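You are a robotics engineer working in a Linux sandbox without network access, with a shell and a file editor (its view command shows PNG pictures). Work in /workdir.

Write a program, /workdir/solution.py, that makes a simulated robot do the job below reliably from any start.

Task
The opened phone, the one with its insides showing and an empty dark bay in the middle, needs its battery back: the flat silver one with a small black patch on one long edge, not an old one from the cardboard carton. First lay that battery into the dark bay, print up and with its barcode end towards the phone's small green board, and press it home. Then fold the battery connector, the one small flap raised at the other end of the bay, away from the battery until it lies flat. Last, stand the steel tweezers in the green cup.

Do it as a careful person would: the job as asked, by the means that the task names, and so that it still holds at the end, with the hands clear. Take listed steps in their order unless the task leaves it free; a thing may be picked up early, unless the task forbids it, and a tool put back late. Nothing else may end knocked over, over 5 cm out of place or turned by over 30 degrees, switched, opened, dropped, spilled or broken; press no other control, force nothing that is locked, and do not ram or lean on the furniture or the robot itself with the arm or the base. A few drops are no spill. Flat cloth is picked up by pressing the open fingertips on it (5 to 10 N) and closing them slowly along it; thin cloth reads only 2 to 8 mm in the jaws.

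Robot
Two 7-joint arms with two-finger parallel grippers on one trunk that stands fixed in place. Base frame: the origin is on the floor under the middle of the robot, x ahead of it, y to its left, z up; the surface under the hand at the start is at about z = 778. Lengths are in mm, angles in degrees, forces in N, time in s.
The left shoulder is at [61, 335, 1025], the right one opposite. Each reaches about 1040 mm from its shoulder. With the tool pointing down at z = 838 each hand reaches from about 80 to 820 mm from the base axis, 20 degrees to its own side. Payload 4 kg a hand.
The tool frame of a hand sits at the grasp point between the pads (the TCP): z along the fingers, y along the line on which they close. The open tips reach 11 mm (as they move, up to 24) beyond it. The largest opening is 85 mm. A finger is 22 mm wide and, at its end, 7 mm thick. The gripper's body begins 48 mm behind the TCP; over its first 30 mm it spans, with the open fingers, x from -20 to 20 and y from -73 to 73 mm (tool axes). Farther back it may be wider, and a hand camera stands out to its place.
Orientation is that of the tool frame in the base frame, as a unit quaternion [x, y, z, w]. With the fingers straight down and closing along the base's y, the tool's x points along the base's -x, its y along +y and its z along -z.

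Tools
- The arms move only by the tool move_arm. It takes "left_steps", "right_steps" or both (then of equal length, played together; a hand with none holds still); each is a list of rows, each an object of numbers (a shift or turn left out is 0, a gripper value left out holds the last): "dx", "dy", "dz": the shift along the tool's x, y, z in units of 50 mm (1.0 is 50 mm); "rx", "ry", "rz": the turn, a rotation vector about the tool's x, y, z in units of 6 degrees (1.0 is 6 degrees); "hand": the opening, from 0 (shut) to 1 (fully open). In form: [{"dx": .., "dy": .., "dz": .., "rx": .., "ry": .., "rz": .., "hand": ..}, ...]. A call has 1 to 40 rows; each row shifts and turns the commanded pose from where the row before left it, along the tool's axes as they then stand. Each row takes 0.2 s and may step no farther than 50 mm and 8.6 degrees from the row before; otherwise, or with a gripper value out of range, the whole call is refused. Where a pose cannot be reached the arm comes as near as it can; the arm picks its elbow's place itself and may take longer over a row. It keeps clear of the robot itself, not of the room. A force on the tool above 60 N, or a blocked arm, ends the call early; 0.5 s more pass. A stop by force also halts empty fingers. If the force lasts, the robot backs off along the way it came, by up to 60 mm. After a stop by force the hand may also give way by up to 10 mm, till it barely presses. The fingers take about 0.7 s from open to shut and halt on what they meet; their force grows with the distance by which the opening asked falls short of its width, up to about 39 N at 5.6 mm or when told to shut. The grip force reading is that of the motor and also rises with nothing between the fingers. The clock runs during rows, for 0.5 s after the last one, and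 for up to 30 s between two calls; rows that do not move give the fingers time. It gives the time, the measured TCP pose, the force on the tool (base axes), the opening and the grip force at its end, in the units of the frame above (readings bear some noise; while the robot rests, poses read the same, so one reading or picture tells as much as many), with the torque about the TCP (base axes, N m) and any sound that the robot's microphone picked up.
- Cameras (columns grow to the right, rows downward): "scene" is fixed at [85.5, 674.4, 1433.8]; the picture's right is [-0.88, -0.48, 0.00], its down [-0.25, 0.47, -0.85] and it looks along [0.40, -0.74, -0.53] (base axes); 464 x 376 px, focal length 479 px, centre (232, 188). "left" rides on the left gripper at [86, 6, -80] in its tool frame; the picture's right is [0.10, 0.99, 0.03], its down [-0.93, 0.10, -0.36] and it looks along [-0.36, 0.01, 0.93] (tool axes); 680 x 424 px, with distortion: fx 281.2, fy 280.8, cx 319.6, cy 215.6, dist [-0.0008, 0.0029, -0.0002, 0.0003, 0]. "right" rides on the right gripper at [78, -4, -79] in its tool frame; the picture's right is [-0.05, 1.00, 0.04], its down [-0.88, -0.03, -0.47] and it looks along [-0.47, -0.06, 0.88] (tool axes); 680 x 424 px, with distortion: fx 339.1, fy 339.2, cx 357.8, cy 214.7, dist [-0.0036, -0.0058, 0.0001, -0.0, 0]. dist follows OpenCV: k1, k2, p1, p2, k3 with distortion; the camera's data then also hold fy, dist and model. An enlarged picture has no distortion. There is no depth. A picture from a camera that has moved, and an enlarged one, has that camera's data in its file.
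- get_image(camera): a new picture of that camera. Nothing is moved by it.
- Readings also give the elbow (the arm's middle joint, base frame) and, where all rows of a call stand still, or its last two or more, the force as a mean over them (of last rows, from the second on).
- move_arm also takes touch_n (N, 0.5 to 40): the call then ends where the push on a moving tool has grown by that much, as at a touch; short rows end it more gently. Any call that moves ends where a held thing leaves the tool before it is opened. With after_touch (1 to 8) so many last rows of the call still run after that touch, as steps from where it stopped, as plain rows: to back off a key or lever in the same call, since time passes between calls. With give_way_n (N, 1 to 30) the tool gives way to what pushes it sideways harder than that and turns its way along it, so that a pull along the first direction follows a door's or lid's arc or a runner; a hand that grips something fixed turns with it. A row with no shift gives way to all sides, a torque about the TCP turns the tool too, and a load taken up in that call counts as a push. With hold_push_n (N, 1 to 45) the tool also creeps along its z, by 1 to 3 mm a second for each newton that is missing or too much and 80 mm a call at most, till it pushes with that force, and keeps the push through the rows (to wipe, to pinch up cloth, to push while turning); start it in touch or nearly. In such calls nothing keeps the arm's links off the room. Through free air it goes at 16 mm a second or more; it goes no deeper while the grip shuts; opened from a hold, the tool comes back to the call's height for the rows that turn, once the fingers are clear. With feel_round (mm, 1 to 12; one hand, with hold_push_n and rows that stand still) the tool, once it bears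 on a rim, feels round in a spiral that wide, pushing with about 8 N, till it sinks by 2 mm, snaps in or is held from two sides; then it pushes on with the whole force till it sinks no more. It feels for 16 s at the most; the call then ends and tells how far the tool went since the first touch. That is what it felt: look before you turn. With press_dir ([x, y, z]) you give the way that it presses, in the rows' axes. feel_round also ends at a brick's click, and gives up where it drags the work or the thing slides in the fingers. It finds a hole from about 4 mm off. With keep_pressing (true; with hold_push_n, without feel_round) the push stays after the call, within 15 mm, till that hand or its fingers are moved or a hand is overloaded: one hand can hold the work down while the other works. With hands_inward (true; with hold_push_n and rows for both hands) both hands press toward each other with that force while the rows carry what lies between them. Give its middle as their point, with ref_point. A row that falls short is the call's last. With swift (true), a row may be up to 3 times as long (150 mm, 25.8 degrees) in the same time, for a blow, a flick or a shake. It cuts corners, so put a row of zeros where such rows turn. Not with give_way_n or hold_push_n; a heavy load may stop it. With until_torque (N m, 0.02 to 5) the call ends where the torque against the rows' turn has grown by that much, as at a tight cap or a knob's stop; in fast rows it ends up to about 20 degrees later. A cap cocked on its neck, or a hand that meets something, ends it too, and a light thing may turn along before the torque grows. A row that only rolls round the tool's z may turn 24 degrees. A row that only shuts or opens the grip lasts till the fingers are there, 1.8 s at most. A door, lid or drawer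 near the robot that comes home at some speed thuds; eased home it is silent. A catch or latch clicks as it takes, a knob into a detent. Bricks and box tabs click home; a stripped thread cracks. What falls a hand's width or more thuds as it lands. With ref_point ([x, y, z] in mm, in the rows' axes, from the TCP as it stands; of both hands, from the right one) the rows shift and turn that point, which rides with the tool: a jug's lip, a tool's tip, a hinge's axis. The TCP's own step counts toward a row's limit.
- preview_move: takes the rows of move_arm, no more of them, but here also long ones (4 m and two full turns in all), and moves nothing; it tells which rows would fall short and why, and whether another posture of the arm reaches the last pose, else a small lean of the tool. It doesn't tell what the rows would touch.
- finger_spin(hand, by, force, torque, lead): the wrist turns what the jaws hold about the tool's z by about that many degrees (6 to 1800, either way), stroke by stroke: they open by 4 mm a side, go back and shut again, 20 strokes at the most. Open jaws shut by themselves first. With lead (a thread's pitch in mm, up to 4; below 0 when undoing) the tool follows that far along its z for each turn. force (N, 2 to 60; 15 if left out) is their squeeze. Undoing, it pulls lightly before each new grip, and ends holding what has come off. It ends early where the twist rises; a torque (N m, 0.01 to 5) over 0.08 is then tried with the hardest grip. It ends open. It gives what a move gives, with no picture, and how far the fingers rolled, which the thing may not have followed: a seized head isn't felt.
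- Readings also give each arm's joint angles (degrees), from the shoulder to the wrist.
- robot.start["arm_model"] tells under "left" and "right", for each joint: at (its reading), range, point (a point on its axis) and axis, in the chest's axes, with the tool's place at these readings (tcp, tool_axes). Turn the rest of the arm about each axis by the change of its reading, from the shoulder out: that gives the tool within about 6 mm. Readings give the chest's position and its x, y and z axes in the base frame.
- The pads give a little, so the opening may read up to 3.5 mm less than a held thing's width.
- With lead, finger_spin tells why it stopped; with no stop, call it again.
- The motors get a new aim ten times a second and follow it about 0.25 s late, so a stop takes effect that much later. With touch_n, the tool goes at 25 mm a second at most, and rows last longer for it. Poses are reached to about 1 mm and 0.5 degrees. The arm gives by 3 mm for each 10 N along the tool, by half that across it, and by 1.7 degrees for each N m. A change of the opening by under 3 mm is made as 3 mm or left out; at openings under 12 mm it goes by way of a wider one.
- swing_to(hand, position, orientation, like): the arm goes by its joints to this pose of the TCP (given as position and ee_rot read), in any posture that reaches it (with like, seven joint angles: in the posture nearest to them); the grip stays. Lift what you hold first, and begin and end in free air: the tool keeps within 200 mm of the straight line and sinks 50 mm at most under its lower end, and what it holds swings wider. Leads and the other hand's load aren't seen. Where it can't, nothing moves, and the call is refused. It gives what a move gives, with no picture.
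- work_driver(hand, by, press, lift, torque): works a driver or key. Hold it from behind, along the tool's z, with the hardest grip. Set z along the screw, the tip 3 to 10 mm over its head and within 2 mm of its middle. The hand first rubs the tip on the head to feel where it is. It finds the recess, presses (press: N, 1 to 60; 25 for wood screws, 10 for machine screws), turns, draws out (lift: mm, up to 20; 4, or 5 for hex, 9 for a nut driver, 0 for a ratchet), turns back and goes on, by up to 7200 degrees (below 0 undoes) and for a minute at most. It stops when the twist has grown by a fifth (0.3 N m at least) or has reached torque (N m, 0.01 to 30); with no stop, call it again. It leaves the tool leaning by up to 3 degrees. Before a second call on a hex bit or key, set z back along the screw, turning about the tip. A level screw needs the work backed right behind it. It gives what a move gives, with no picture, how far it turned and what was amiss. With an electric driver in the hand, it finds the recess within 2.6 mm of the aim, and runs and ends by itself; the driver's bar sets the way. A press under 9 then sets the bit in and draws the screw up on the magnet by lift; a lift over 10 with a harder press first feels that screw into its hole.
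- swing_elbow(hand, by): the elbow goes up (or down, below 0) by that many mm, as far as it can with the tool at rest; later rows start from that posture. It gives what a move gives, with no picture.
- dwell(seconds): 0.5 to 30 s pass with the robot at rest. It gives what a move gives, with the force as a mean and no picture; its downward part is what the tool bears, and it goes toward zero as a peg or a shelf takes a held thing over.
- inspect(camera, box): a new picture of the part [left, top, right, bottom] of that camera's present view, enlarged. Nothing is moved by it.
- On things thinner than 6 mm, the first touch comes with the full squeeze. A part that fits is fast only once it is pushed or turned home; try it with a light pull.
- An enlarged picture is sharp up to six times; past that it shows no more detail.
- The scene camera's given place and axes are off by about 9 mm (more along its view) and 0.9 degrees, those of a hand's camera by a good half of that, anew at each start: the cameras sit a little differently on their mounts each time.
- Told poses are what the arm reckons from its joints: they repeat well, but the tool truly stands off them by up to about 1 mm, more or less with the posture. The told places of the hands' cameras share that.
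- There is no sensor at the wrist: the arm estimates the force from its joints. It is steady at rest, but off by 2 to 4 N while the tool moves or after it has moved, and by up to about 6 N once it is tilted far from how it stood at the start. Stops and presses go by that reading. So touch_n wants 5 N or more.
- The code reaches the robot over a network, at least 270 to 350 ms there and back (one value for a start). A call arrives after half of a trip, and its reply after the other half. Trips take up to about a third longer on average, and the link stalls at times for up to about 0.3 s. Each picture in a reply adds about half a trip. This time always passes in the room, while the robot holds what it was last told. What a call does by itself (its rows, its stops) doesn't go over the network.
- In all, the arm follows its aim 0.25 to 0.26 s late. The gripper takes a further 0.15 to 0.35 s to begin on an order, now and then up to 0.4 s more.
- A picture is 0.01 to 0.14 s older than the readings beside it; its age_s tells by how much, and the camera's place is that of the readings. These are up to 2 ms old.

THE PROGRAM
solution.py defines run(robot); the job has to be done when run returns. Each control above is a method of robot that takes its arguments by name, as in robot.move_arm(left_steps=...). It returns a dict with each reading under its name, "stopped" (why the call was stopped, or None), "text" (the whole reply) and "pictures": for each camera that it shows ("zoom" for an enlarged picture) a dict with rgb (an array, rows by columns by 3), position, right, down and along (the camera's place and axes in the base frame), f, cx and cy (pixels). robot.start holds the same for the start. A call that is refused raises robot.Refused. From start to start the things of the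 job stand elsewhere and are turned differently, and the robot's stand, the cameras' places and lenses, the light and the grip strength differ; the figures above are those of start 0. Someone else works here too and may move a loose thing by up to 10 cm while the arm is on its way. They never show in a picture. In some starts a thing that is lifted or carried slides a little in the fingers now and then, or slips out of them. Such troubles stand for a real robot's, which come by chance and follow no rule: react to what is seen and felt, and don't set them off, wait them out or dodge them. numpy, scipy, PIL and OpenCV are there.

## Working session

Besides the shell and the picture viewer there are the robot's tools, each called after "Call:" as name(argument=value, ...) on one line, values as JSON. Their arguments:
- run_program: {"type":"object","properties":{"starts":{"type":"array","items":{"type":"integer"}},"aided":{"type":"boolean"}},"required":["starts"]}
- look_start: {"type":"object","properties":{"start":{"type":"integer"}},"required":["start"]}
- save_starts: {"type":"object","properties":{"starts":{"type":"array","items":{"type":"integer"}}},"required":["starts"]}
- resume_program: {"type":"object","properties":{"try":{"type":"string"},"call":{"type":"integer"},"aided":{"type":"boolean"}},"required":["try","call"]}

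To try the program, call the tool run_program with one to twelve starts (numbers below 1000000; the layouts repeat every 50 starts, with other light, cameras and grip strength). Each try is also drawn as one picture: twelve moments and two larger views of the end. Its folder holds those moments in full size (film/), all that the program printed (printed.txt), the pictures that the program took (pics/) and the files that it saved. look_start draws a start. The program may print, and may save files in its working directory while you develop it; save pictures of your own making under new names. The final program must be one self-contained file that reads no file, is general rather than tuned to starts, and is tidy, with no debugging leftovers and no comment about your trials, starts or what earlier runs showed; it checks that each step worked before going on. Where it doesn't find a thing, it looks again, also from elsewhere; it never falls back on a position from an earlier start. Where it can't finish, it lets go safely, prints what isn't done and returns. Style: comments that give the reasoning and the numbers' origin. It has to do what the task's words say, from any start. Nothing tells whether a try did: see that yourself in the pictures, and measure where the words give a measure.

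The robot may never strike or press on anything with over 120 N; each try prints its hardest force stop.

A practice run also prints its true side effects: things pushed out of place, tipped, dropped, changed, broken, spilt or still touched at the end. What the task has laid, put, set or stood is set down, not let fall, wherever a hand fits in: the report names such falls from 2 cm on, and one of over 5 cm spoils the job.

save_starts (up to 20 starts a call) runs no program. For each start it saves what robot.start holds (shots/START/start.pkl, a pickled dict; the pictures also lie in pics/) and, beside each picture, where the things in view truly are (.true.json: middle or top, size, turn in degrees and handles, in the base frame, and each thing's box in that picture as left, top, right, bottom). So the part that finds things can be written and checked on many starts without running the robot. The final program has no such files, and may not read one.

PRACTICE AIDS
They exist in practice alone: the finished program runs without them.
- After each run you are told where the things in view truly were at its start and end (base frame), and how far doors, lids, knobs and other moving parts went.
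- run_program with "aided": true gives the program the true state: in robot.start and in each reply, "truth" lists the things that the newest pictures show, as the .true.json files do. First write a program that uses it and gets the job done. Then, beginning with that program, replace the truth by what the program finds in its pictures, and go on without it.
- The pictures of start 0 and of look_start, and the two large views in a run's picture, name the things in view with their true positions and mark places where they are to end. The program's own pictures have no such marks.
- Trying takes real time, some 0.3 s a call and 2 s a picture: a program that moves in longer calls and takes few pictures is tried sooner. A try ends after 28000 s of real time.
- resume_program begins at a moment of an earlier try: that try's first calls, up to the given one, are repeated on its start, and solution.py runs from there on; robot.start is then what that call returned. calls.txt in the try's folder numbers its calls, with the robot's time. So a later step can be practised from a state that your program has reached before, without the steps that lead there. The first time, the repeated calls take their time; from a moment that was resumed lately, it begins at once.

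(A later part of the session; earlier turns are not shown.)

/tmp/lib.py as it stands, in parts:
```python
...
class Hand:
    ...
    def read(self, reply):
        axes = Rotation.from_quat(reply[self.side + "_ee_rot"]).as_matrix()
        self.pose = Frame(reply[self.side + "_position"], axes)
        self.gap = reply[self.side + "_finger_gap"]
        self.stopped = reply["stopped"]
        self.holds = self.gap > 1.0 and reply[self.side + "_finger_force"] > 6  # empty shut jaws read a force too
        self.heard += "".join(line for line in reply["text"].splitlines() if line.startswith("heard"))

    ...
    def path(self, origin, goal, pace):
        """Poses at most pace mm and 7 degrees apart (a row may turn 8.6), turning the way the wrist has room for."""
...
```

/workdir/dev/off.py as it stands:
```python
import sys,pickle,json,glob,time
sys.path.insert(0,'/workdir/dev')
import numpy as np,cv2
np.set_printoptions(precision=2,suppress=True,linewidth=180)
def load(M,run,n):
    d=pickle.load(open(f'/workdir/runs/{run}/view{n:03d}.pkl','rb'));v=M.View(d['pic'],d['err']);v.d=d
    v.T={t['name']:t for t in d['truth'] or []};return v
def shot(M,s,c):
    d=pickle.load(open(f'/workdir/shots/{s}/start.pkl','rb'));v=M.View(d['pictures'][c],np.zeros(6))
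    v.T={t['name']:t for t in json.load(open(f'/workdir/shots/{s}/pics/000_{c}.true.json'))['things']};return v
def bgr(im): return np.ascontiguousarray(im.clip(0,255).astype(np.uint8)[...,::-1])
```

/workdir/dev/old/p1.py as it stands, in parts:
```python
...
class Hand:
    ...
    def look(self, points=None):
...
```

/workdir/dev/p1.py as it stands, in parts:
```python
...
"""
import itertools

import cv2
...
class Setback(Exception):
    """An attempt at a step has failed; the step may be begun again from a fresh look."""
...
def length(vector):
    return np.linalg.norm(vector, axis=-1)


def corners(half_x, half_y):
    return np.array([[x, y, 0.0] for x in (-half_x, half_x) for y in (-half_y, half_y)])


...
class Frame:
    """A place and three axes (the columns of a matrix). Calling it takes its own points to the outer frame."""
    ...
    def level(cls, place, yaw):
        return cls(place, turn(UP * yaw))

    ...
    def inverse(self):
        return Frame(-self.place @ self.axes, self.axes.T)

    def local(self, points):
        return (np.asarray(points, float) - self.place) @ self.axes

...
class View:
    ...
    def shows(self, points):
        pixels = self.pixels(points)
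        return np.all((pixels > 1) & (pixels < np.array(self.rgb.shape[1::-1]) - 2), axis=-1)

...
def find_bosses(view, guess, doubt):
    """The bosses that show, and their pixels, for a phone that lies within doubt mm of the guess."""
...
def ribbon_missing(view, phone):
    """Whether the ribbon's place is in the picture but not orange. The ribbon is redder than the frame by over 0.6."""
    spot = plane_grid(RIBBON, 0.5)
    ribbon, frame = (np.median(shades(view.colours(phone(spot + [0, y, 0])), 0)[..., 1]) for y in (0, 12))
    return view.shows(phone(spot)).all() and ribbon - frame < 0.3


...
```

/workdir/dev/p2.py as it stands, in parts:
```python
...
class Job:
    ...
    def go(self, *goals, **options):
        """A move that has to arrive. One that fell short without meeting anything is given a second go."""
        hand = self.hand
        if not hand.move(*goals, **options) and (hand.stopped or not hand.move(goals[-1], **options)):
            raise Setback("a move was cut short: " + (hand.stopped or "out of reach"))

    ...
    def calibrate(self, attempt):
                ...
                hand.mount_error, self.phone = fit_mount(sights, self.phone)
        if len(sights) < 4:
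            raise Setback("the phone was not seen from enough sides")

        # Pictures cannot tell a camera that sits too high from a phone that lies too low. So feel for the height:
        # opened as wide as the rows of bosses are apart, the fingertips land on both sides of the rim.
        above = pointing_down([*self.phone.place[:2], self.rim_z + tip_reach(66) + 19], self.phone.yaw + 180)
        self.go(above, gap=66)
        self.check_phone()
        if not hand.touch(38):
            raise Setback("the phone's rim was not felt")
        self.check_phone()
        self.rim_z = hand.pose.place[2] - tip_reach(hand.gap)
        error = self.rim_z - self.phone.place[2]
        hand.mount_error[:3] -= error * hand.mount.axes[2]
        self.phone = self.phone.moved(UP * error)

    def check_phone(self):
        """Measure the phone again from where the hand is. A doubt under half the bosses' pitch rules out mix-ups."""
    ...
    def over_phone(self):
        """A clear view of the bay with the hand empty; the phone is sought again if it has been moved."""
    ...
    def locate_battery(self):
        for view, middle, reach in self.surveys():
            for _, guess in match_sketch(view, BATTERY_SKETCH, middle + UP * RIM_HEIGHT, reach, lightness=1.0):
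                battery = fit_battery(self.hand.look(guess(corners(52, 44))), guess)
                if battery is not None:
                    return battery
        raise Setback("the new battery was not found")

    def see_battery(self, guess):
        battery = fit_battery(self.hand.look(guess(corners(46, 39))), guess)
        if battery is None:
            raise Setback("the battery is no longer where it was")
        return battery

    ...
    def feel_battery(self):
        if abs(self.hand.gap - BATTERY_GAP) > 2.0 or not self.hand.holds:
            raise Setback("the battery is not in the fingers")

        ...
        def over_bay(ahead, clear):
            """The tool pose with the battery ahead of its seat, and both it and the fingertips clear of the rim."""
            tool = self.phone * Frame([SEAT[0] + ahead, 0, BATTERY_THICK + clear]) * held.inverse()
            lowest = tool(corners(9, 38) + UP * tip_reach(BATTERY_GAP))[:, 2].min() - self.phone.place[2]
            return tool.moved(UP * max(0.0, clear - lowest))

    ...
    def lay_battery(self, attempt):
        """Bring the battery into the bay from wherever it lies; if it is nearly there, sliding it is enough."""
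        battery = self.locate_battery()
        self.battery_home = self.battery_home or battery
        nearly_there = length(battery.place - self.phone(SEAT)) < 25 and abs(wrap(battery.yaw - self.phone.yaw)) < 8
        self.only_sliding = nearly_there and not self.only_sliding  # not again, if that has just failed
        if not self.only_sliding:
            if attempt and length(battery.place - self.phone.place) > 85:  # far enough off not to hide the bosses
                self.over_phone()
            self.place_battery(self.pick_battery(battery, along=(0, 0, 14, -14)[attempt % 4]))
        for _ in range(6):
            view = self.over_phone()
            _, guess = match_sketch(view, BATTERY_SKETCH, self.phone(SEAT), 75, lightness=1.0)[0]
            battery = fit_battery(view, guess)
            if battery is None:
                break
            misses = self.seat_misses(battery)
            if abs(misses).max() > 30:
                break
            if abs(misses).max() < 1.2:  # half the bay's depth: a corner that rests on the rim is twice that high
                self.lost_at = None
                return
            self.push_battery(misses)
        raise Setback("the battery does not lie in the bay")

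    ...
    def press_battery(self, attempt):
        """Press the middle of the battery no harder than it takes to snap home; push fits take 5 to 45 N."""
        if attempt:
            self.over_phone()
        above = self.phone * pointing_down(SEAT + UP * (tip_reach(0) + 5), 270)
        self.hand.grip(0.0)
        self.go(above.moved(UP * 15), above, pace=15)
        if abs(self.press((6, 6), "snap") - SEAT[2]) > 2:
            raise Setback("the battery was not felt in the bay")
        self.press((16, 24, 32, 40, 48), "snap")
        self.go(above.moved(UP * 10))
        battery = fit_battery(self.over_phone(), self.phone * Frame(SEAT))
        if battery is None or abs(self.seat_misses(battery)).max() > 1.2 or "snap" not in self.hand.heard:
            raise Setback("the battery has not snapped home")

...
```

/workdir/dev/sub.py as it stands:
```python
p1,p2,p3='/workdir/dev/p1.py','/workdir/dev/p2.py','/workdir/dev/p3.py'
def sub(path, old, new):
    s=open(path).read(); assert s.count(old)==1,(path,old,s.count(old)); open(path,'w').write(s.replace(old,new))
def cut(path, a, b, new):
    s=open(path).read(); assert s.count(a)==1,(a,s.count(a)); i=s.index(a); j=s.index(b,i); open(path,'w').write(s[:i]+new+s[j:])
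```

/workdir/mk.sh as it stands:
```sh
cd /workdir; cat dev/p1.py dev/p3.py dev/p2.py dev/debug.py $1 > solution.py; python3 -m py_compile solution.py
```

Call:
run_program(starts=[20,21,23,24,27,28,29,25], aided=true)

```text
start 20: the program ran to its end; ended at 212 s after 104 calls; force stops 0; side effects: none; picture: runs/034_start20/film.png
truly, at the start (base frame, mm): opened phone middle [451.0, 85.0, 781.0], turned -89.0 degrees; battery connector middle [472.0, 106.0, 789.0], turned to 87.9 degrees (shut 0.0, open 100.0); steel tweezers middle [499.0, -81.0, 782.0], turned 23.0 degrees; green cup middle [938.0, 26.0, 810.0], turned 28.0 degrees; taped camera module middle [423.0, 286.0, 894.0], turned 3.0 degrees; blue sticker middle [375.0, 287.0, 864.0], turned 3.0 degrees; lens sticker strip middle [471.0, 292.0, 858.0], turned 3.0 degrees; green display box middle [522.0, 360.0, 888.0], turned -86.0 degrees; carded battery middle [502.0, 414.0, 939.0], turned -90.0 degrees; soldering iron middle [397.0, -260.0, 848.0], turned -170.0 degrees; pry card middle [425.0, 189.0, 778.0], turned -7.0 degrees; phone volume key middle [412.0, 129.0, 782.0], slid to -0.0 (shut 0.0, open 1.0); main board middle [450.0, 134.0, 782.0], turned -87.0 degrees; green display box middle [522.0, 361.0, 848.0], turned -87.0 degrees; display connector middle [442.0, 111.0, 783.0], turned to -0.0 degrees (shut 0.0, open 100.0); phone power key middle [412.0, 103.0, 782.0], slid to -0.0 (shut 0.0, open 1.0)
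truly, at the end (base frame, mm): opened phone middle [451.0, 86.0, 781.0], turned -89.0 degrees; battery connector middle [472.0, 113.0, 783.0], turned to -0.0 degrees (shut 0.0, open 100.0); steel tweezers middle [499.0, -81.0, 782.0], turned 23.0 degrees; green cup middle [938.0, 26.0, 810.0], turned 28.0 degrees; phone battery middle [451.0, 66.0, 783.0], turned -89.0 degrees; display connector middle [442.0, 112.0, 783.0], turned to -0.0 degrees (shut 0.0, open 100.0); silicone repair mat middle [535.0, 22.0, 777.0], turned -87.0 degrees; phone back cover middle [552.0, 57.0, 779.0], turned -89.0 degrees; sim tray middle [551.0, 45.0, 780.0], turned -72.0 degrees; board cover middle [545.0, 103.0, 780.0], turned -88.0 degrees; main board middle [450.0, 135.0, 782.0], turned -87.0 degrees; phone power key middle [413.0, 104.0, 782.0], slid to -0.0 (shut 0.0, open 1.0); phone volume key middle [412.0, 130.0, 782.0], slid to -0.0 (shut 0.0, open 1.0); phone middle frame middle [593.0, 26.0, 792.0], turned -88.0 degrees; pry card middle [425.0, 189.0, 778.0], turned -7.0 degrees; steel tweezers leg middle [501.0, -87.0, 782.0], turned to -0.0 degrees (shut 0.0, open 5.0)
truly, parts that move: battery connector turns from 0 (shut) to 100 (open) degrees: 87.9 at the start, -0 to 87.9 on the way, -0 at the end; phone volume key slides from 0 (shut) to 1 (open) mm: -0 at the start, -0 to -0 on the way, -0 at the end; display connector turns from 0 (shut) to 100 (open) degrees: -0 at the start, -0 to -0 on the way, -0 at the end; phone power key slides from 0 (shut) to 1 (open) mm: -0 at the start, -0 to -0 on the way, -0 at the end; grey screwdriver swivel cap turns from 0 (shut) to 360 (open) degrees: 0 at the start, 0 to 0 on the way, 0 at the end; steel tweezers leg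 turns from 0 (shut) to 5 (open) degrees: -0 at the start, -0 to -0 on the way, -0 at the end; pink screwdriver swivel cap turns from 0 (shut) to 360 (open) degrees: 0.1 at the start, 0.1 to 0.1 on the way, 0.1 at the end
variant [(1, 20, 2, -4)]
setback: a move was cut short: stopped in row 6 (right hand): the held thing left the tool; the commanded pose is now the measured one
setback: dropped on purpose
setback: the phone is no longer where it was

start 21: the program ran to its end; ended at 139 s after 78 calls; force stops 0; side effects: none; picture: runs/034_start21/film.png
truly, at the start (base frame, mm): opened phone middle [461.0, 49.0, 783.0], turned -95.0 degrees; battery connector middle [485.0, 66.0, 791.0], turned to 99.0 degrees (shut 0.0, open 100.0); steel tweezers middle [488.0, -118.0, 785.0], turned 13.0 degrees; green cup middle [921.0, -312.0, 812.0], turned -166.0 degrees; soldering iron middle [372.0, -289.0, 851.0], turned -176.0 degrees; old battery middle [459.0, -337.0, 806.0], turned -3.0 degrees; old battery middle [461.0, -342.0, 806.0], turned -3.0 degrees; old battery middle [463.0, -348.0, 806.0], turned -3.0 degrees; old battery middle [459.0, -352.0, 806.0], turned -3.0 degrees; old battery middle [460.0, -358.0, 806.0], turned -3.0 degrees; old battery middle [462.0, -363.0, 806.0], turned -3.0 degrees; glue tube middle [592.0, -286.0, 819.0], turned 13.0 degrees; flat black brush middle [483.0, -246.0, 791.0], turned 18.0 degrees; soldering iron stand middle [406.0, -286.0, 818.0], turned -95.0 degrees; rubber band middle [524.0, -294.0, 787.0], turned -98.0 degrees; rubber band middle [514.0, -271.0, 784.0], turned -93.0 degrees
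truly, at the end (base frame, mm): opened phone middle [462.0, 49.0, 783.0], turned -95.0 degrees; battery connector middle [486.0, 73.0, 785.0], turned to -0.0 degrees (shut 0.0, open 100.0); steel tweezers middle [488.0, -118.0, 785.0], turned 13.0 degrees; green cup middle [921.0, -312.0, 812.0], turned -166.0 degrees; phone battery middle [460.0, 29.0, 785.0], turned -95.0 degrees; display connector middle [456.0, 76.0, 785.0], turned to -0.0 degrees (shut 0.0, open 100.0); silicone repair mat middle [538.0, -23.0, 780.0], turned -93.0 degrees; phone back cover middle [559.0, 10.0, 782.0], turned -95.0 degrees; sim tray middle [557.0, -2.0, 783.0], turned -78.0 degrees; board cover middle [557.0, 56.0, 783.0], turned -94.0 degrees; main board middle [466.0, 98.0, 784.0], turned -93.0 degrees; phone power key middle [426.0, 71.0, 784.0], slid to -0.0 (shut 0.0, open 1.0); phone volume key middle [428.0, 97.0, 784.0], slid to -0.0 (shut 0.0, open 1.0); phone middle frame middle [597.0, -25.0, 794.0], turned -95.0 degrees; pry card middle [447.0, 154.0, 781.0], turned -13.0 degrees; steel tweezers leg middle [489.0, -124.0, 785.0], turned to -0.0 degrees (shut 0.0, open 5.0)
truly, parts that move: battery connector turns from 0 (shut) to 100 (open) degrees: 99 at the start, -0 to 99 on the way, -0 at the end; phone power key slides from 0 (shut) to 1 (open) mm: -0 at the start, -0 to -0 on the way, -0 at the end; display connector turns from 0 (shut) to 100 (open) degrees: -0 at the start, -0 to -0 on the way, -0 at the end; phone volume key slides from 0 (shut) to 1 (open) mm: -0 at the start, -0 to -0 on the way, -0 at the end; steel tweezers leg turns from 0 (shut) to 5 (open) degrees: -0 at the start, -0 to -0 on the way, -0 at the end; grey screwdriver swivel cap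 turns from 0 (shut) to 360 (open) degrees: 0 at the start, 0 to 0 on the way, 0 at the end; pink screwdriver swivel cap turns from 0 (shut) to 360 (open) degrees: 0.1 at the start, 0.1 to 0.1 on the way, 0.1 at the end
variant [(1, 14, 0, 0)]
setback: dropped on purpose
setback: the phone is no longer where it was

start 23: the program ran to its end; ended at 294 s after 194 calls; force stops 0; side effects: none; picture: runs/034_start23/film.png
truly, at the start (base frame, mm): opened phone middle [403.0, 64.0, 776.0], turned -94.0 degrees; battery connector middle [427.0, 84.0, 784.0], turned to 85.6 degrees (shut 0.0, open 100.0); steel tweezers middle [443.0, -100.0, 777.0], turned 14.0 degrees; green cup middle [853.0, -220.0, 805.0], turned 41.0 degrees; taped camera module middle [392.0, 267.0, 890.0], turned -2.0 degrees; lens sticker strip middle [441.0, 269.0, 854.0], turned -2.0 degrees; blue sticker middle [344.0, 272.0, 859.0], turned -2.0 degrees; carded battery middle [475.0, 398.0, 935.0], turned -100.0 degrees; green display box middle [497.0, 333.0, 880.0], turned -91.0 degrees; soldering iron middle [323.0, -276.0, 844.0], turned -175.0 degrees; green display box middle [497.0, 333.0, 841.0], turned -91.0 degrees; main board middle [407.0, 113.0, 777.0], turned -92.0 degrees; pry card middle [386.0, 170.0, 773.0], turned -11.0 degrees; screen protector pack middle [505.0, 225.0, 784.0], turned -90.0 degrees; display connector middle [397.0, 91.0, 778.0], turned to -0.0 degrees (shut 0.0, open 100.0); phone volume key middle [368.0, 112.0, 777.0], slid to -0.0 (shut 0.0, open 1.0)
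truly, at the end (base frame, mm): opened phone middle [405.0, 65.0, 776.0], turned -93.0 degrees; battery connector middle [428.0, 90.0, 778.0], turned to -0.0 degrees (shut 0.0, open 100.0); steel tweezers middle [443.0, -100.0, 777.0], turned 14.0 degrees; green cup middle [853.0, -220.0, 805.0], turned 41.0 degrees; phone battery middle [404.0, 45.0, 778.0], turned -93.0 degrees; display connector middle [398.0, 92.0, 778.0], turned to -0.0 degrees (shut 0.0, open 100.0); phone back cover middle [502.0, 28.0, 775.0], turned -93.0 degrees; silicone repair mat middle [482.0, -5.0, 773.0], turned -92.0 degrees; sim tray middle [500.0, 17.0, 776.0], turned -77.0 degrees; board cover middle [499.0, 74.0, 776.0], turned -93.0 degrees; main board middle [407.0, 114.0, 777.0], turned -91.0 degrees; phone power key middle [368.0, 85.0, 777.0], slid to -0.0 (shut 0.0, open 1.0); phone volume key middle [369.0, 112.0, 777.0], slid to -0.0 (shut 0.0, open 1.0); phone middle frame middle [541.0, -6.0, 787.0], turned -93.0 degrees; pry card middle [386.0, 170.0, 773.0], turned -11.0 degrees; steel tweezers leg middle [444.0, -106.0, 777.0], turned to -0.0 degrees (shut 0.0, open 5.0)
truly, parts that move: battery connector turns from 0 (shut) to 100 (open) degrees: 85.6 at the start, -0 to 85.6 on the way, -0 at the end; display connector turns from 0 (shut) to 100 (open) degrees: -0 at the start, -0 to -0 on the way, -0 at the end; phone volume key slides from 0 (shut) to 1 (open) mm: -0 at the start, -0 to -0 on the way, -0 at the end; grey screwdriver swivel cap turns from 0 (shut) to 360 (open) degrees: 0 at the start, 0 to 0 on the way, 0 at the end; phone power key slides from 0 (shut) to 1 (open) mm: -0 at the start, -0 to -0 on the way, -0 at the end; steel tweezers leg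 turns from 0 (shut) to 5 (open) degrees: -0 at the start, -0 to -0 on the way, -0 at the end; pink screwdriver swivel cap turns from 0 (shut) to 360 (open) degrees: 0.1 at the start, 0.1 to 0.1 on the way, 0.1 at the end; sim tray catch slides from 0 (shut) to 1 (open) mm: -0 at the start, -0 to -0 on the way, -0 at the end
variant [(1, -14, 1, 0)]
setback: a move was cut short: stopped in row 8 (right hand): the held thing left the tool; the commanded pose is now the measured one
setback: dropped on purpose
setback: the phone or the battery has shifted
setback: the phone is no longer where it was
setback: a move was cut short: stopped in row 6 (right hand): the held thing left the tool; the commanded pose is now the measured one

start 24: the program ran to its end; ended at 460 s after 244 calls; force stops 0; side effects: none; picture: runs/034_start24/film.png
truly, at the start (base frame, mm): opened phone middle [431.0, 77.0, 785.0], turned -88.0 degrees; battery connector middle [452.0, 98.0, 793.0], turned to 92.1 degrees (shut 0.0, open 100.0); steel tweezers middle [472.0, -87.0, 786.0], turned 25.0 degrees; green cup middle [901.0, -233.0, 814.0], turned 16.0 degrees; taped camera module middle [402.0, 278.0, 899.0], turned 4.0 degrees; soldering iron middle [380.0, -269.0, 853.0], turned -170.0 degrees; lens sticker strip middle [450.0, 284.0, 862.0], turned 4.0 degrees; blue sticker middle [354.0, 279.0, 868.0], turned 4.0 degrees; green display box middle [500.0, 353.0, 895.0], turned -86.0 degrees; grey precision screwdriver middle [443.0, -135.0, 790.0], turned -167.0 degrees; carded battery middle [496.0, 408.0, 944.0], turned -126.0 degrees; pink precision screwdriver middle [470.0, -152.0, 789.0], turned -177.0 degrees; cleaning toothbrush middle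 [463.0, -177.0, 791.0], turned 2.0 degrees; grey screwdriver swivel cap middle [496.0, -123.0, 791.0], turned to 0.0 degrees (shut 0.0, open 360.0); flat black brush middle [486.0, -214.0, 792.0], turned 25.0 degrees; steel tweezers leg middle [474.0, -93.0, 786.0], turned to -0.0 degrees (shut 0.0, open 5.0)
truly, at the end (base frame, mm): opened phone middle [429.0, 78.0, 785.0], turned -89.0 degrees; battery connector middle [451.0, 104.0, 787.0], turned to -0.0 degrees (shut 0.0, open 100.0); steel tweezers middle [472.0, -87.0, 786.0], turned 25.0 degrees; green cup middle [901.0, -233.0, 814.0], turned 16.0 degrees; phone battery middle [430.0, 57.0, 787.0], turned -89.0 degrees; tiny screw middle [504.0, 14.0, 784.0], turned -5.0 degrees; tiny screw middle [513.0, 17.0, 785.0], turned 51.0 degrees; display connector middle [421.0, 104.0, 787.0], turned to -0.0 degrees (shut 0.0, open 100.0); silicone repair mat middle [516.0, 15.0, 782.0], turned -86.0 degrees; tiny screw middle [517.0, 12.0, 785.0], turned 70.0 degrees; phone back cover middle [533.0, 50.0, 784.0], turned -88.0 degrees; sim tray middle [531.0, 38.0, 785.0], turned -71.0 degrees; tiny screw middle [513.0, 6.0, 784.0], turned 81.0 degrees; tiny screw middle [510.0, 2.0, 784.0], turned -69.0 degrees; tiny screw middle [509.0, -1.0, 784.0], turned -10.0 degrees; tiny screw middle [522.0, 6.0, 785.0], turned 92.0 degrees
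truly, parts that move: battery connector turns from 0 (shut) to 100 (open) degrees: 92.1 at the start, -0 to 92.1 on the way, -0 at the end; grey screwdriver swivel cap turns from 0 (shut) to 360 (open) degrees: 0 at the start, 0 to 0 on the way, 0 at the end; steel tweezers leg turns from 0 (shut) to 5 (open) degrees: -0 at the start, -0 to -0 on the way, -0 at the end; pink screwdriver swivel cap turns from 0 (shut) to 360 (open) degrees: 0.1 at the start, 0.1 to 0.1 on the way, 0.1 at the end; phone power key slides from 0 (shut) to 1 (open) mm: -0 at the start, -0 to -0 on the way, -0 at the end; display connector turns from 0 (shut) to 100 (open) degrees: -0 at the start, -0 to -0 on the way, -0 at the end; phone volume key slides from 0 (shut) to 1 (open) mm: -0 at the start, -0 to -0 on the way, -0 at the end; sim tray catch slides from 0 (shut) to 1 (open) mm: -0 at the start, -0 to -0 on the way, -0 at the end
variant [(1, -30, 25, 15)]
setback: a move was cut short: stopped in row 5 (right hand): the held thing left the tool; the commanded pose is now the measured one
setback: dropped on purpose
setback: a move was cut short: stopped in row 4 (right hand): the held thing left the tool; the commanded pose is now the measured one
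setback: the phone is no longer where it was
setback: the phone is no longer where it was
setback: the phone or the battery has shifted
setback: a move was cut short: stopped in row 28 (right hand): the held thing left the tool; the commanded pose is now the measured one

start 27: the program ran to its end; ended at 307 s after 155 calls; force stops 0; side effects: none; picture: runs/034_start27/film.png
truly, at the start (base frame, mm): opened phone middle [442.0, 49.0, 779.0], turned -94.0 degrees; battery connector middle [466.0, 68.0, 787.0], turned to 92.7 degrees (shut 0.0, open 100.0); steel tweezers middle [475.0, -122.0, 780.0], turned 10.0 degrees; green cup middle [872.0, -57.0, 808.0], turned -3.0 degrees; taped camera module middle [431.0, 252.0, 892.0], turned -2.0 degrees; blue sticker middle [383.0, 256.0, 862.0], turned -2.0 degrees; lens sticker strip middle [480.0, 254.0, 856.0], turned -2.0 degrees; soldering iron middle [362.0, -291.0, 846.0], turned -175.0 degrees; green display box middle [536.0, 318.0, 887.0], turned -91.0 degrees; carded battery middle [529.0, 390.0, 937.0], turned -34.0 degrees; green display box middle [536.0, 318.0, 846.0], turned -91.0 degrees; pry card middle [425.0, 154.0, 776.0], turned -11.0 degrees; flat black brush middle [472.0, -245.0, 786.0], turned 20.0 degrees; soldering iron stand middle [396.0, -287.0, 813.0], turned -93.0 degrees; cleaning toothbrush middle [452.0, -207.0, 785.0], turned -3.0 degrees; grey precision screwdriver middle [436.0, -163.0, 784.0], turned -172.0 degrees
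truly, at the end (base frame, mm): opened phone middle [443.0, 49.0, 779.0], turned -93.0 degrees; battery connector middle [466.0, 74.0, 781.0], turned to -0.0 degrees (shut 0.0, open 100.0); steel tweezers middle [475.0, -122.0, 780.0], turned 10.0 degrees; green cup middle [872.0, -57.0, 808.0], turned -3.0 degrees; phone battery middle [441.0, 29.0, 781.0], turned -93.0 degrees; display connector middle [436.0, 76.0, 781.0], turned to -0.0 degrees (shut 0.0, open 100.0); silicone repair mat middle [521.0, -21.0, 775.0], turned -92.0 degrees; phone back cover middle [541.0, 13.0, 777.0], turned -93.0 degrees; sim tray middle [539.0, 1.0, 778.0], turned -77.0 degrees; board cover middle [538.0, 59.0, 778.0], turned -93.0 degrees; main board middle [446.0, 100.0, 780.0], turned -93.0 degrees; phone power key middle [406.0, 70.0, 780.0], slid to -0.0 (shut 0.0, open 1.0); phone volume key middle [408.0, 96.0, 780.0], slid to -0.0 (shut 0.0, open 1.0); phone middle frame middle [580.0, -21.0, 789.0], turned -93.0 degrees; flux pen middle [562.0, 140.0, 785.0], turned -34.0 degrees; pry card middle [425.0, 154.0, 776.0], turned -11.0 degrees
truly, parts that move: battery connector turns from 0 (shut) to 100 (open) degrees: 92.7 at the start, -0 to 92.7 on the way, -0 at the end; phone power key slides from 0 (shut) to 1 (open) mm: -0 at the start, -0 to -0 on the way, -0 at the end; display connector turns from 0 (shut) to 100 (open) degrees: -0 at the start, -0 to -0 on the way, -0 at the end; phone volume key slides from 0 (shut) to 1 (open) mm: -0 at the start, -0 to -0 on the way, -0 at the end; steel tweezers leg turns from 0 (shut) to 5 (open) degrees: -0 at the start, -0 to -0 on the way, -0 at the end; grey screwdriver swivel cap turns from 0 (shut) to 360 (open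) degrees: 0 at the start, 0 to 0 on the way, 0 at the end; pink screwdriver swivel cap turns from 0 (shut) to 360 (open) degrees: 0.1 at the start, 0.1 to 0.1 on the way, 0.1 at the end; sim tray catch slides from 0 (shut) to 1 (open) mm: -0 at the start, -0 to -0 on the way, -0 at the end
variant [(0, 14, 0, 0)]
setback: the phone is no longer where it was
setback: the phone is no longer where it was
setback: a move was cut short: stopped in row 7 (right hand): the held thing left the tool; the commanded pose is now the measured one
setback: a move was cut short: stopped in row 8 (right hand): the held thing left the tool; the commanded pose is now the measured one

start 28: the program ran to its end; ended at 306 s after 173 calls; force stops 0; side effects: none; picture: runs/034_start28/film.png
truly, at the start (base frame, mm): opened phone middle [426.0, 106.0, 780.0], turned -92.0 degrees; battery connector middle [449.0, 127.0, 789.0], turned to 86.4 degrees (shut 0.0, open 100.0); steel tweezers middle [464.0, -56.0, 782.0], turned 23.0 degrees; green cup middle [924.0, -141.0, 809.0], turned 45.0 degrees; taped camera module middle [410.0, 309.0, 894.0], turned 0.0 degrees; blue sticker middle [362.0, 312.0, 864.0], turned 0.0 degrees; lens sticker strip middle [458.0, 312.0, 858.0], turned 0.0 degrees; green display box middle [513.0, 377.0, 887.0], turned -89.0 degrees; soldering iron middle [354.0, -236.0, 848.0], turned -173.0 degrees; carded battery middle [511.0, 434.0, 939.0], turned -91.0 degrees; grey precision screwdriver middle [425.0, -106.0, 786.0], turned -171.0 degrees; pink precision screwdriver middle [450.0, -125.0, 784.0], turned 180.0 degrees; grey screwdriver swivel cap middle [478.0, -97.0, 786.0], turned to 0.0 degrees (shut 0.0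, open 360.0); cleaning toothbrush middle [442.0, -149.0, 786.0], turned -1.0 degrees; flat black brush middle [463.0, -187.0, 788.0], turned 21.0 degrees; pink screwdriver swivel cap middle [508.0, -125.0, 785.0], turned to 0.1 degrees (shut 0.0, open 360.0)
truly, at the end (base frame, mm): opened phone middle [425.0, 106.0, 780.0], turned -92.0 degrees; battery connector middle [448.0, 131.0, 782.0], turned to -0.0 degrees (shut 0.0, open 100.0); steel tweezers middle [464.0, -56.0, 782.0], turned 23.0 degrees; green cup middle [924.0, -141.0, 809.0], turned 45.0 degrees; phone battery middle [425.0, 86.0, 782.0], turned -93.0 degrees; tiny screw middle [495.0, 39.0, 780.0], turned -9.0 degrees; display connector middle [419.0, 133.0, 782.0], turned to -0.0 degrees (shut 0.0, open 100.0); silicone repair mat middle [507.0, 39.0, 777.0], turned -90.0 degrees; phone back cover middle [526.0, 73.0, 779.0], turned -92.0 degrees; sim tray middle [524.0, 61.0, 780.0], turned -75.0 degrees; tiny screw middle [511.0, 35.0, 780.0], turned -62.0 degrees; tiny screw middle [505.0, 27.0, 780.0], turned -122.0 degrees; tiny screw middle [501.0, 24.0, 780.0], turned -133.0 degrees; tiny screw middle [515.0, 31.0, 780.0], turned -53.0 degrees; board cover middle [522.0, 119.0, 780.0], turned -91.0 degrees; main board middle [428.0, 155.0, 782.0], turned -91.0 degrees
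truly, parts that move: battery connector turns from 0 (shut) to 100 (open) degrees: 86.4 at the start, -0 to 86.4 on the way, -0 at the end; grey screwdriver swivel cap turns from 0 (shut) to 360 (open) degrees: 0 at the start, 0 to 0 on the way, 0 at the end; pink screwdriver swivel cap turns from 0 (shut) to 360 (open) degrees: 0.1 at the start, 0.1 to 0.1 on the way, 0.1 at the end; steel tweezers leg turns from 0 (shut) to 5 (open) degrees: -0 at the start, -0 to -0 on the way, -0 at the end; display connector turns from 0 (shut) to 100 (open) degrees: -0 at the start, -0 to -0 on the way, -0 at the end; phone power key slides from 0 (shut) to 1 (open) mm: -0 at the start, -0 to -0 on the way, -0 at the end; phone volume key slides from 0 (shut) to 1 (open) mm: -0 at the start, -0 to -0 on the way, -0 at the end; sim tray catch slides from 0 (shut) to 1 (open) mm: -0 at the start, -0 to -0 on the way, -0 at the end
variant [(0, -14, 0, 0)]
setback: the phone or the battery has shifted
setback: the phone is no longer where it was
setback: a move was cut short: stopped in row 29 (right hand): the held thing left the tool; the commanded pose is now the measured one

start 29: the program ran to its end; ended at 819 s after 469 calls; force stops 0; side effects: none; picture: runs/034_start29/film.png
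truly, at the start (base frame, mm): opened phone middle [409.0, 66.0, 788.0], turned -98.0 degrees; battery connector middle [433.0, 82.0, 796.0], turned to 91.7 degrees (shut 0.0, open 100.0); steel tweezers middle [428.0, -108.0, 789.0], turned 9.0 degrees; green cup middle [825.0, -114.0, 817.0], turned -80.0 degrees; taped camera module middle [415.0, 269.0, 901.0], turned -6.0 degrees; blue sticker middle [368.0, 277.0, 871.0], turned -6.0 degrees; lens sticker strip middle [463.0, 267.0, 865.0], turned -6.0 degrees; green display box middle [524.0, 325.0, 895.0], turned -96.0 degrees; carded battery middle [512.0, 397.0, 946.0], turned -127.0 degrees; soldering iron middle [299.0, -266.0, 855.0], turned -180.0 degrees; glue tube middle [518.0, -276.0, 823.0], turned 10.0 degrees; flat black brush middle [413.0, -230.0, 795.0], turned 15.0 degrees; pink precision screwdriver middle [407.0, -167.0, 792.0], turned 173.0 degrees; cleaning toothbrush middle [396.0, -191.0, 794.0], turned -8.0 degrees; grey screwdriver swivel cap middle [438.0, -142.0, 794.0], turned to 0.0 degrees (shut 0.0, open 360.0); grey precision screwdriver middle [384.0, -145.0, 793.0], turned -177.0 degrees
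truly, at the end (base frame, mm): opened phone middle [409.0, 66.0, 788.0], turned -98.0 degrees; battery connector middle [433.0, 83.0, 796.0], turned to 91.7 degrees (shut 0.0, open 100.0); steel tweezers middle [428.0, -108.0, 789.0], turned 9.0 degrees; green cup middle [825.0, -114.0, 817.0], turned -80.0 degrees; phone battery middle [382.0, -60.0, 787.0], turned -100.0 degrees; steel tweezers leg middle [428.0, -114.0, 789.0], turned to -0.0 degrees (shut 0.0, open 5.0); grey precision screwdriver middle [384.0, -145.0, 793.0], turned -177.0 degrees; tiny screw middle [473.0, -42.0, 787.0], turned -107.0 degrees; tiny screw middle [474.0, -25.0, 787.0], turned -139.0 degrees; tiny screw middle [476.0, -47.0, 787.0], turned -24.0 degrees; tiny screw middle [477.0, -41.0, 787.0], turned 55.0 degrees; tiny screw middle [470.0, -9.0, 787.0], turned -15.0 degrees; tiny screw middle [478.0, -31.0, 787.0], turned -68.0 degrees; tiny screw middle [481.0, -47.0, 787.0], turned 94.0 degrees; tiny screw middle [478.0, -22.0, 787.0], turned -128.0 degrees; tiny screw middle [481.0, -37.0, 787.0], turned -7.0 degrees
truly, parts that move: battery connector turns from 0 (shut) to 100 (open) degrees: 91.7 at the start, 91.7 to 91.7 on the way, 91.7 at the end; grey screwdriver swivel cap turns from 0 (shut) to 360 (open) degrees: 0 at the start, 0 to 0 on the way, 0 at the end; pink screwdriver swivel cap turns from 0 (shut) to 360 (open) degrees: 0.1 at the start, 0.1 to 0.1 on the way, 0.1 at the end; display connector turns from 0 (shut) to 100 (open) degrees: -0 at the start, -0 to -0 on the way, -0 at the end; phone power key slides from 0 (shut) to 1 (open) mm: -0 at the start, -0 to -0 on the way, -0 at the end; phone volume key slides from 0 (shut) to 1 (open) mm: -0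 at the start, -0 to -0 on the way, -0 at the end; steel tweezers leg turns from 0 (shut) to 5 (open) degrees: -0 at the start, -0 to -0 on the way, -0 at the end; sim tray catch slides from 0 (shut) to 1 (open) mm: -0 at the start, -0 to -0 on the way, -0 at the end
variant [(0, 28, 1, 0)]
setback: the phone is no longer where it was
setback: a move was cut short: stopped in row 5 (right hand): the held thing left the tool; the commanded pose is now the measured one
setback: the phone is no longer where it was
setback: the phone is no longer where it was
setback: the phone is no longer where it was
setback: the phone is no longer where it was
setback: the phone is no longer where it was
setback: the phone is no longer where it was
setback: the phone is no longer where it was
setback: the phone is no longer where it was
setback: the phone is no longer where it was
setback: the phone is no longer where it was
setback: a move was cut short: stopped in row 4 (right hand): the held thing left the tool; the commanded pose is now the measured one
setback: the phone is no longer where it was
setback: the phone is no longer where it was
setback: the phone is no longer where it was
setback: a move was cut short: stopped in row 4 (right hand): the held thing left the tool; the commanded pose is now the measured one
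setback: the phone is no longer where it was
setback: the phone is no longer where it was
setback: the phone is no longer where it was
setback: a move was cut short: stopped in row 4 (right hand): the held thing left the tool; the commanded pose is now the measured one
setback: the phone is no longer where it was
setback: the phone is no longer where it was
setback: the phone is no longer where it was
Not done: lay the battery into the bay; press the battery home; fold the connector flat; stand the tweezers in the cup (the phone is no longer where it was).

start 25: the program ran to its end; ended at 135 s after 74 calls; force stops 0; side effects: none; picture: runs/034_start25/film.png
truly, at the start (base frame, mm): opened phone middle [478.0, 58.0, 792.0], turned -90.0 degrees; battery connector middle [500.0, 77.0, 801.0], turned to 99.3 degrees (shut 0.0, open 100.0); steel tweezers middle [528.0, -106.0, 794.0], turned 16.0 degrees; green cup middle [909.0, -33.0, 822.0], turned 140.0 degrees; soldering iron middle [420.0, -287.0, 860.0], turned -171.0 degrees; taped camera module middle [453.0, 260.0, 906.0], turned 2.0 degrees; blue sticker middle [405.0, 261.0, 876.0], turned 2.0 degrees; lens sticker strip middle [501.0, 265.0, 870.0], turned 2.0 degrees; soldering iron stand middle [455.0, -281.0, 827.0], turned -90.0 degrees; shield cover middle [430.0, -254.0, 787.0], turned -88.0 degrees; grey precision screwdriver middle [486.0, -154.0, 798.0], turned -168.0 degrees; charging port board middle [456.0, -253.0, 787.0], turned -87.0 degrees; scrap circuit board middle [485.0, -244.0, 790.0], turned -88.0 degrees; cleaning toothbrush middle [505.0, -197.0, 798.0], turned 1.0 degrees; green display box middle [553.0, 332.0, 897.0], turned -87.0 degrees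; flat black brush middle [527.0, -234.0, 800.0], turned 23.0 degrees
truly, at the end (base frame, mm): opened phone middle [478.0, 58.0, 792.0], turned -90.0 degrees; battery connector middle [500.0, 84.0, 794.0], turned to -0.0 degrees (shut 0.0, open 100.0); steel tweezers middle [528.0, -106.0, 794.0], turned 16.0 degrees; green cup middle [909.0, -33.0, 822.0], turned 140.0 degrees; phone battery middle [478.0, 38.0, 795.0], turned -89.0 degrees; tiny screw middle [550.0, -7.0, 792.0], turned -6.0 degrees; display connector middle [470.0, 84.0, 794.0], turned to -0.0 degrees (shut 0.0, open 100.0); silicone repair mat middle [561.0, -6.0, 789.0], turned -88.0 degrees; phone back cover middle [579.0, 28.0, 791.0], turned -89.0 degrees; sim tray middle [578.0, 17.0, 792.0], turned -73.0 degrees; tiny screw middle [566.0, -10.0, 792.0], turned -59.0 degrees; tiny screw middle [560.0, -18.0, 792.0], turned -119.0 degrees; tiny screw middle [556.0, -22.0, 792.0], turned -130.0 degrees; tiny screw middle [570.0, -14.0, 792.0], turned -50.0 degrees; board cover middle [573.0, 74.0, 792.0], turned -89.0 degrees; main board middle [478.0, 107.0, 794.0], turned -88.0 degrees
truly, parts that move: battery connector turns from 0 (shut) to 100 (open) degrees: 99.3 at the start, -0 to 99.3 on the way, -0 at the end; phone power key slides from 0 (shut) to 1 (open) mm: -0 at the start, -0 to -0 on the way, -0 at the end; display connector turns from 0 (shut) to 100 (open) degrees: -0 at the start, -0 to -0 on the way, -0 at the end; phone volume key slides from 0 (shut) to 1 (open) mm: -0 at the start, -0 to -0 on the way, -0 at the end; steel tweezers leg turns from 0 (shut) to 5 (open) degrees: -0 at the start, -0 to -0 on the way, -0 at the end; grey screwdriver swivel cap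 turns from 0 (shut) to 360 (open) degrees: 0 at the start, 0 to 0 on the way, 0 at the end; pink screwdriver swivel cap turns from 0 (shut) to 360 (open) degrees: 0.1 at the start, 0.1 to 0.1 on the way, 0.1 at the end
variant [(2, 14, 0, 0)]
setback: the phone is no longer where it was
```

```bash
cd /workdir; grep -n "== place_battery" -A14 runs/034_start28/log.txt | head -18 | cut -c1-170; python3 - <<'E'
import sys,glob,re,os
sys.path[:0]=['/tmp','/workdir/dev']
import numpy as np,lib as M
from off import load
X=[]
for r in sorted(glob.glob('/workdir/runs/0[23][02347]*')):
    if not os.path.exists(r+'/log.txt'): continue
    for m in re.finditer(r'fit_phone view(\d+) .* -> <(\S+) (\S+) (\S+) y(\S+)',open(r+'/log.txt').read()):
        v=load(M,os.path.basename(r),int(m[1]));ph=M.Frame.level([float(m[i]) for i in (2,3,4)],float(m[5]))
        t=ph.local(v.d['pose'][0])
        if t[0]>25 and t[2]<45 and abs(v.d['gap']-62)<2:
            xs=np.arange(-80,0,.5);x=xs[v.shows(ph(np.c_[xs,xs*0-7.5,xs*0]))].min()
            X.append((round(x-t[0]),round(t[0]),len(M.find_bosses(v,ph,6.5)[0])))
print(sorted(X))
E
```

```text
38:== place_battery <0.12 0.00 14.31 y-179.84 t0.25>
39-TRUTH phone battery [412.0, -21.0, 796.0] -> [426.0, 83.0, 797.0] -92.00 0
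40-#36 r t77 [425.6, 82.5, 812.9] F [-0.2, -0.6, 0.2] g 61.90 18.50 j [42 47 -10 82 9 52 33]
41-TRUTH phone battery [426.0, 83.0, 797.0] -> [425.0, 55.0, 797.0] -92.00 0
42-#37 r t78 [424.7, 54.6, 813.4] F [-1.3, 1.1, 0.1] g 61.90 18.60 j [40 45 -11 86 9 50 34]
43-fit_phone view38 <425.48 99.33 782.00 y-92.00 t0.00> -> <425.61 99.38 782.00 y-91.99 t0.00> (0.0s)
44-fit_battery view39 <424.63 54.80 799.09 y-92.43 t0.27> -> <424.55 54.49 798.18 y-92.13 t0.31> (0.1s)
45-TRUTH phone battery [425.0, 54.0, 797.0] -> [426.0, 96.0, 788.0] -92.00 0
46-#40 r t82 [426.0, 95.7, 803.4] F [-0.7, 0.7, -1.6] g 61.90 18.30 j [44 49 -10 80 10 52 32]
47-TRUTH phone battery [426.0, 96.0, 788.0] -> [426.0, 101.0, 787.0] -92.00 0
48-#41 r t84 [426.0, 100.0, 803.0] F [-1.6, -0.4, -0.4] g 61.90 18.20 j [44 49 -10 79 10 53 31]
49-fit_phone view42 <425.61 99.38 782.00 y-91.99 t0.00> -> None (0.0s)
50-fit_battery view42 <425.97 99.80 787.78 y-92.13 t0.28> -> <425.99 100.56 788.17 y-92.11 t0.20> (0.1s)
51-SETBACK the phone or the battery has shifted
52-== let_go
--
102:== place_battery <0.18 0.00 14.46 y179.88 t0.10>
103-TRUTH phone battery [413.0, -20.0, 796.0] -> [423.0, 71.0, 785.0] -124.00 0
[(-111, 59, 8), (-104, 46, 8), (-102, 46, 8), (-102, 59, 6), (-100, 45, 8), (-100, 46, 8), (-100, 46, 8), (-99, 45, 8), (-99, 45, 8), (-99, 46, 8), (-99, 46, 8), (-98, 44, 8), (-98, 44, 8), (-98, 45, 8), (-98, 45, 8), (-98, 46, 8), (-98, 46, 8), (-97, 44, 8), (-97, 44, 8), (-97, 45, 8), (-97, 45, 8), (-97, 46, 8), (-97, 60, 8), (-96, 45, 8), (-96, 45, 8), (-96, 45, 8), (-96, 45, 8), (-93, 45, 8), (-93, 45, 8), (-93, 46, 8), (-93, 46, 8), (-93, 60, 6), (-91, 45, 8), (-91, 45, 8), (-89, 45, 8), (-88, 45, 8), (-87, 58, 5), (-86, 31, 8), (-86, 44, 8), (-86, 45, 6), (-86, 45, 8), (-86, 45, 8), (-86, 45, 8), (-86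, 59, 6), (-83, 46, 8), (-83, 59, 6), (-81, 46, 8)]
```

```bash
cd /workdir/dev; PYTHONPATH=. python3 - <<'E'
from sub import *
p1='/workdir/dev/p1.py';p2='/workdir/dev/p2.py'
sub(p1,"import itertools\n","import contextlib\nimport itertools\n")
sub(p2,'''        self.check_phone()
        self.feel_battery()
        held = hand.pose.inverse() * self.see_battery(hand.pose * held)
''','''        self.check_phone()
        self.go(over_bay(18, 12), pace=8)  # and from here the ribbon, which tells that they were the right ones
        if ribbon_missing(hand.look(self.phone(corners(48, 41))), self.phone):
            raise Setback("the phone is no longer where it was")
        self.feel_battery()
        held = hand.pose.inverse() * self.see_battery(hand.pose * held)
''')
sub(p2,'''        battery = self.locate_battery()
        self.battery_home =''','''        if attempt:
            with contextlib.suppress(Setback):  # if the battery hides the phone, it is lifted off and put back first
                self.over_phone()
        battery = self.locate_battery()
        self.battery_home =''')
sub(p2,'''            if attempt and length(battery.place - self.phone.place) > 85:  # far enough off not to hide the bosses
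                self.over_phone()
''','')
E
cd ..; sed -n '/def lay_battery/,/def press(/p' dev/p2.py; bash mk.sh dev/x7.py
```

```text
    def lay_battery(self, attempt):
        """Bring the battery into the bay from wherever it lies; if it is nearly there, sliding it is enough."""
        if attempt:
            with contextlib.suppress(Setback):  # if the battery hides the phone, it is lifted off and put back first
                self.over_phone()
        battery = self.locate_battery()
        self.battery_home = self.battery_home or battery
        nearly_there = length(battery.place - self.phone(SEAT)) < 25 and abs(wrap(battery.yaw - self.phone.yaw)) < 8
        self.only_sliding = nearly_there and not self.only_sliding  # not again, if that has just failed
        if not self.only_sliding:
            self.place_battery(self.pick_battery(battery, along=(0, 0, 14, -14)[attempt % 4]))
        for _ in range(6):
            view = self.over_phone()
            _, guess = match_sketch(view, BATTERY_SKETCH, self.phone(SEAT), 75, lightness=1.0)[0]
            battery = fit_battery(view, guess)
            if battery is None:
                break
            misses = self.seat_misses(battery)
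            if abs(misses).max() > 30:
                break
            if abs(misses).max() < 1.2:  # half the bay's depth: a corner that rests on the rim is twice that high
                self.lost_at = None
                return
            self.push_battery(misses)
        raise Setback("the battery does not lie in the bay")

    def press(self, forces, sound):
```

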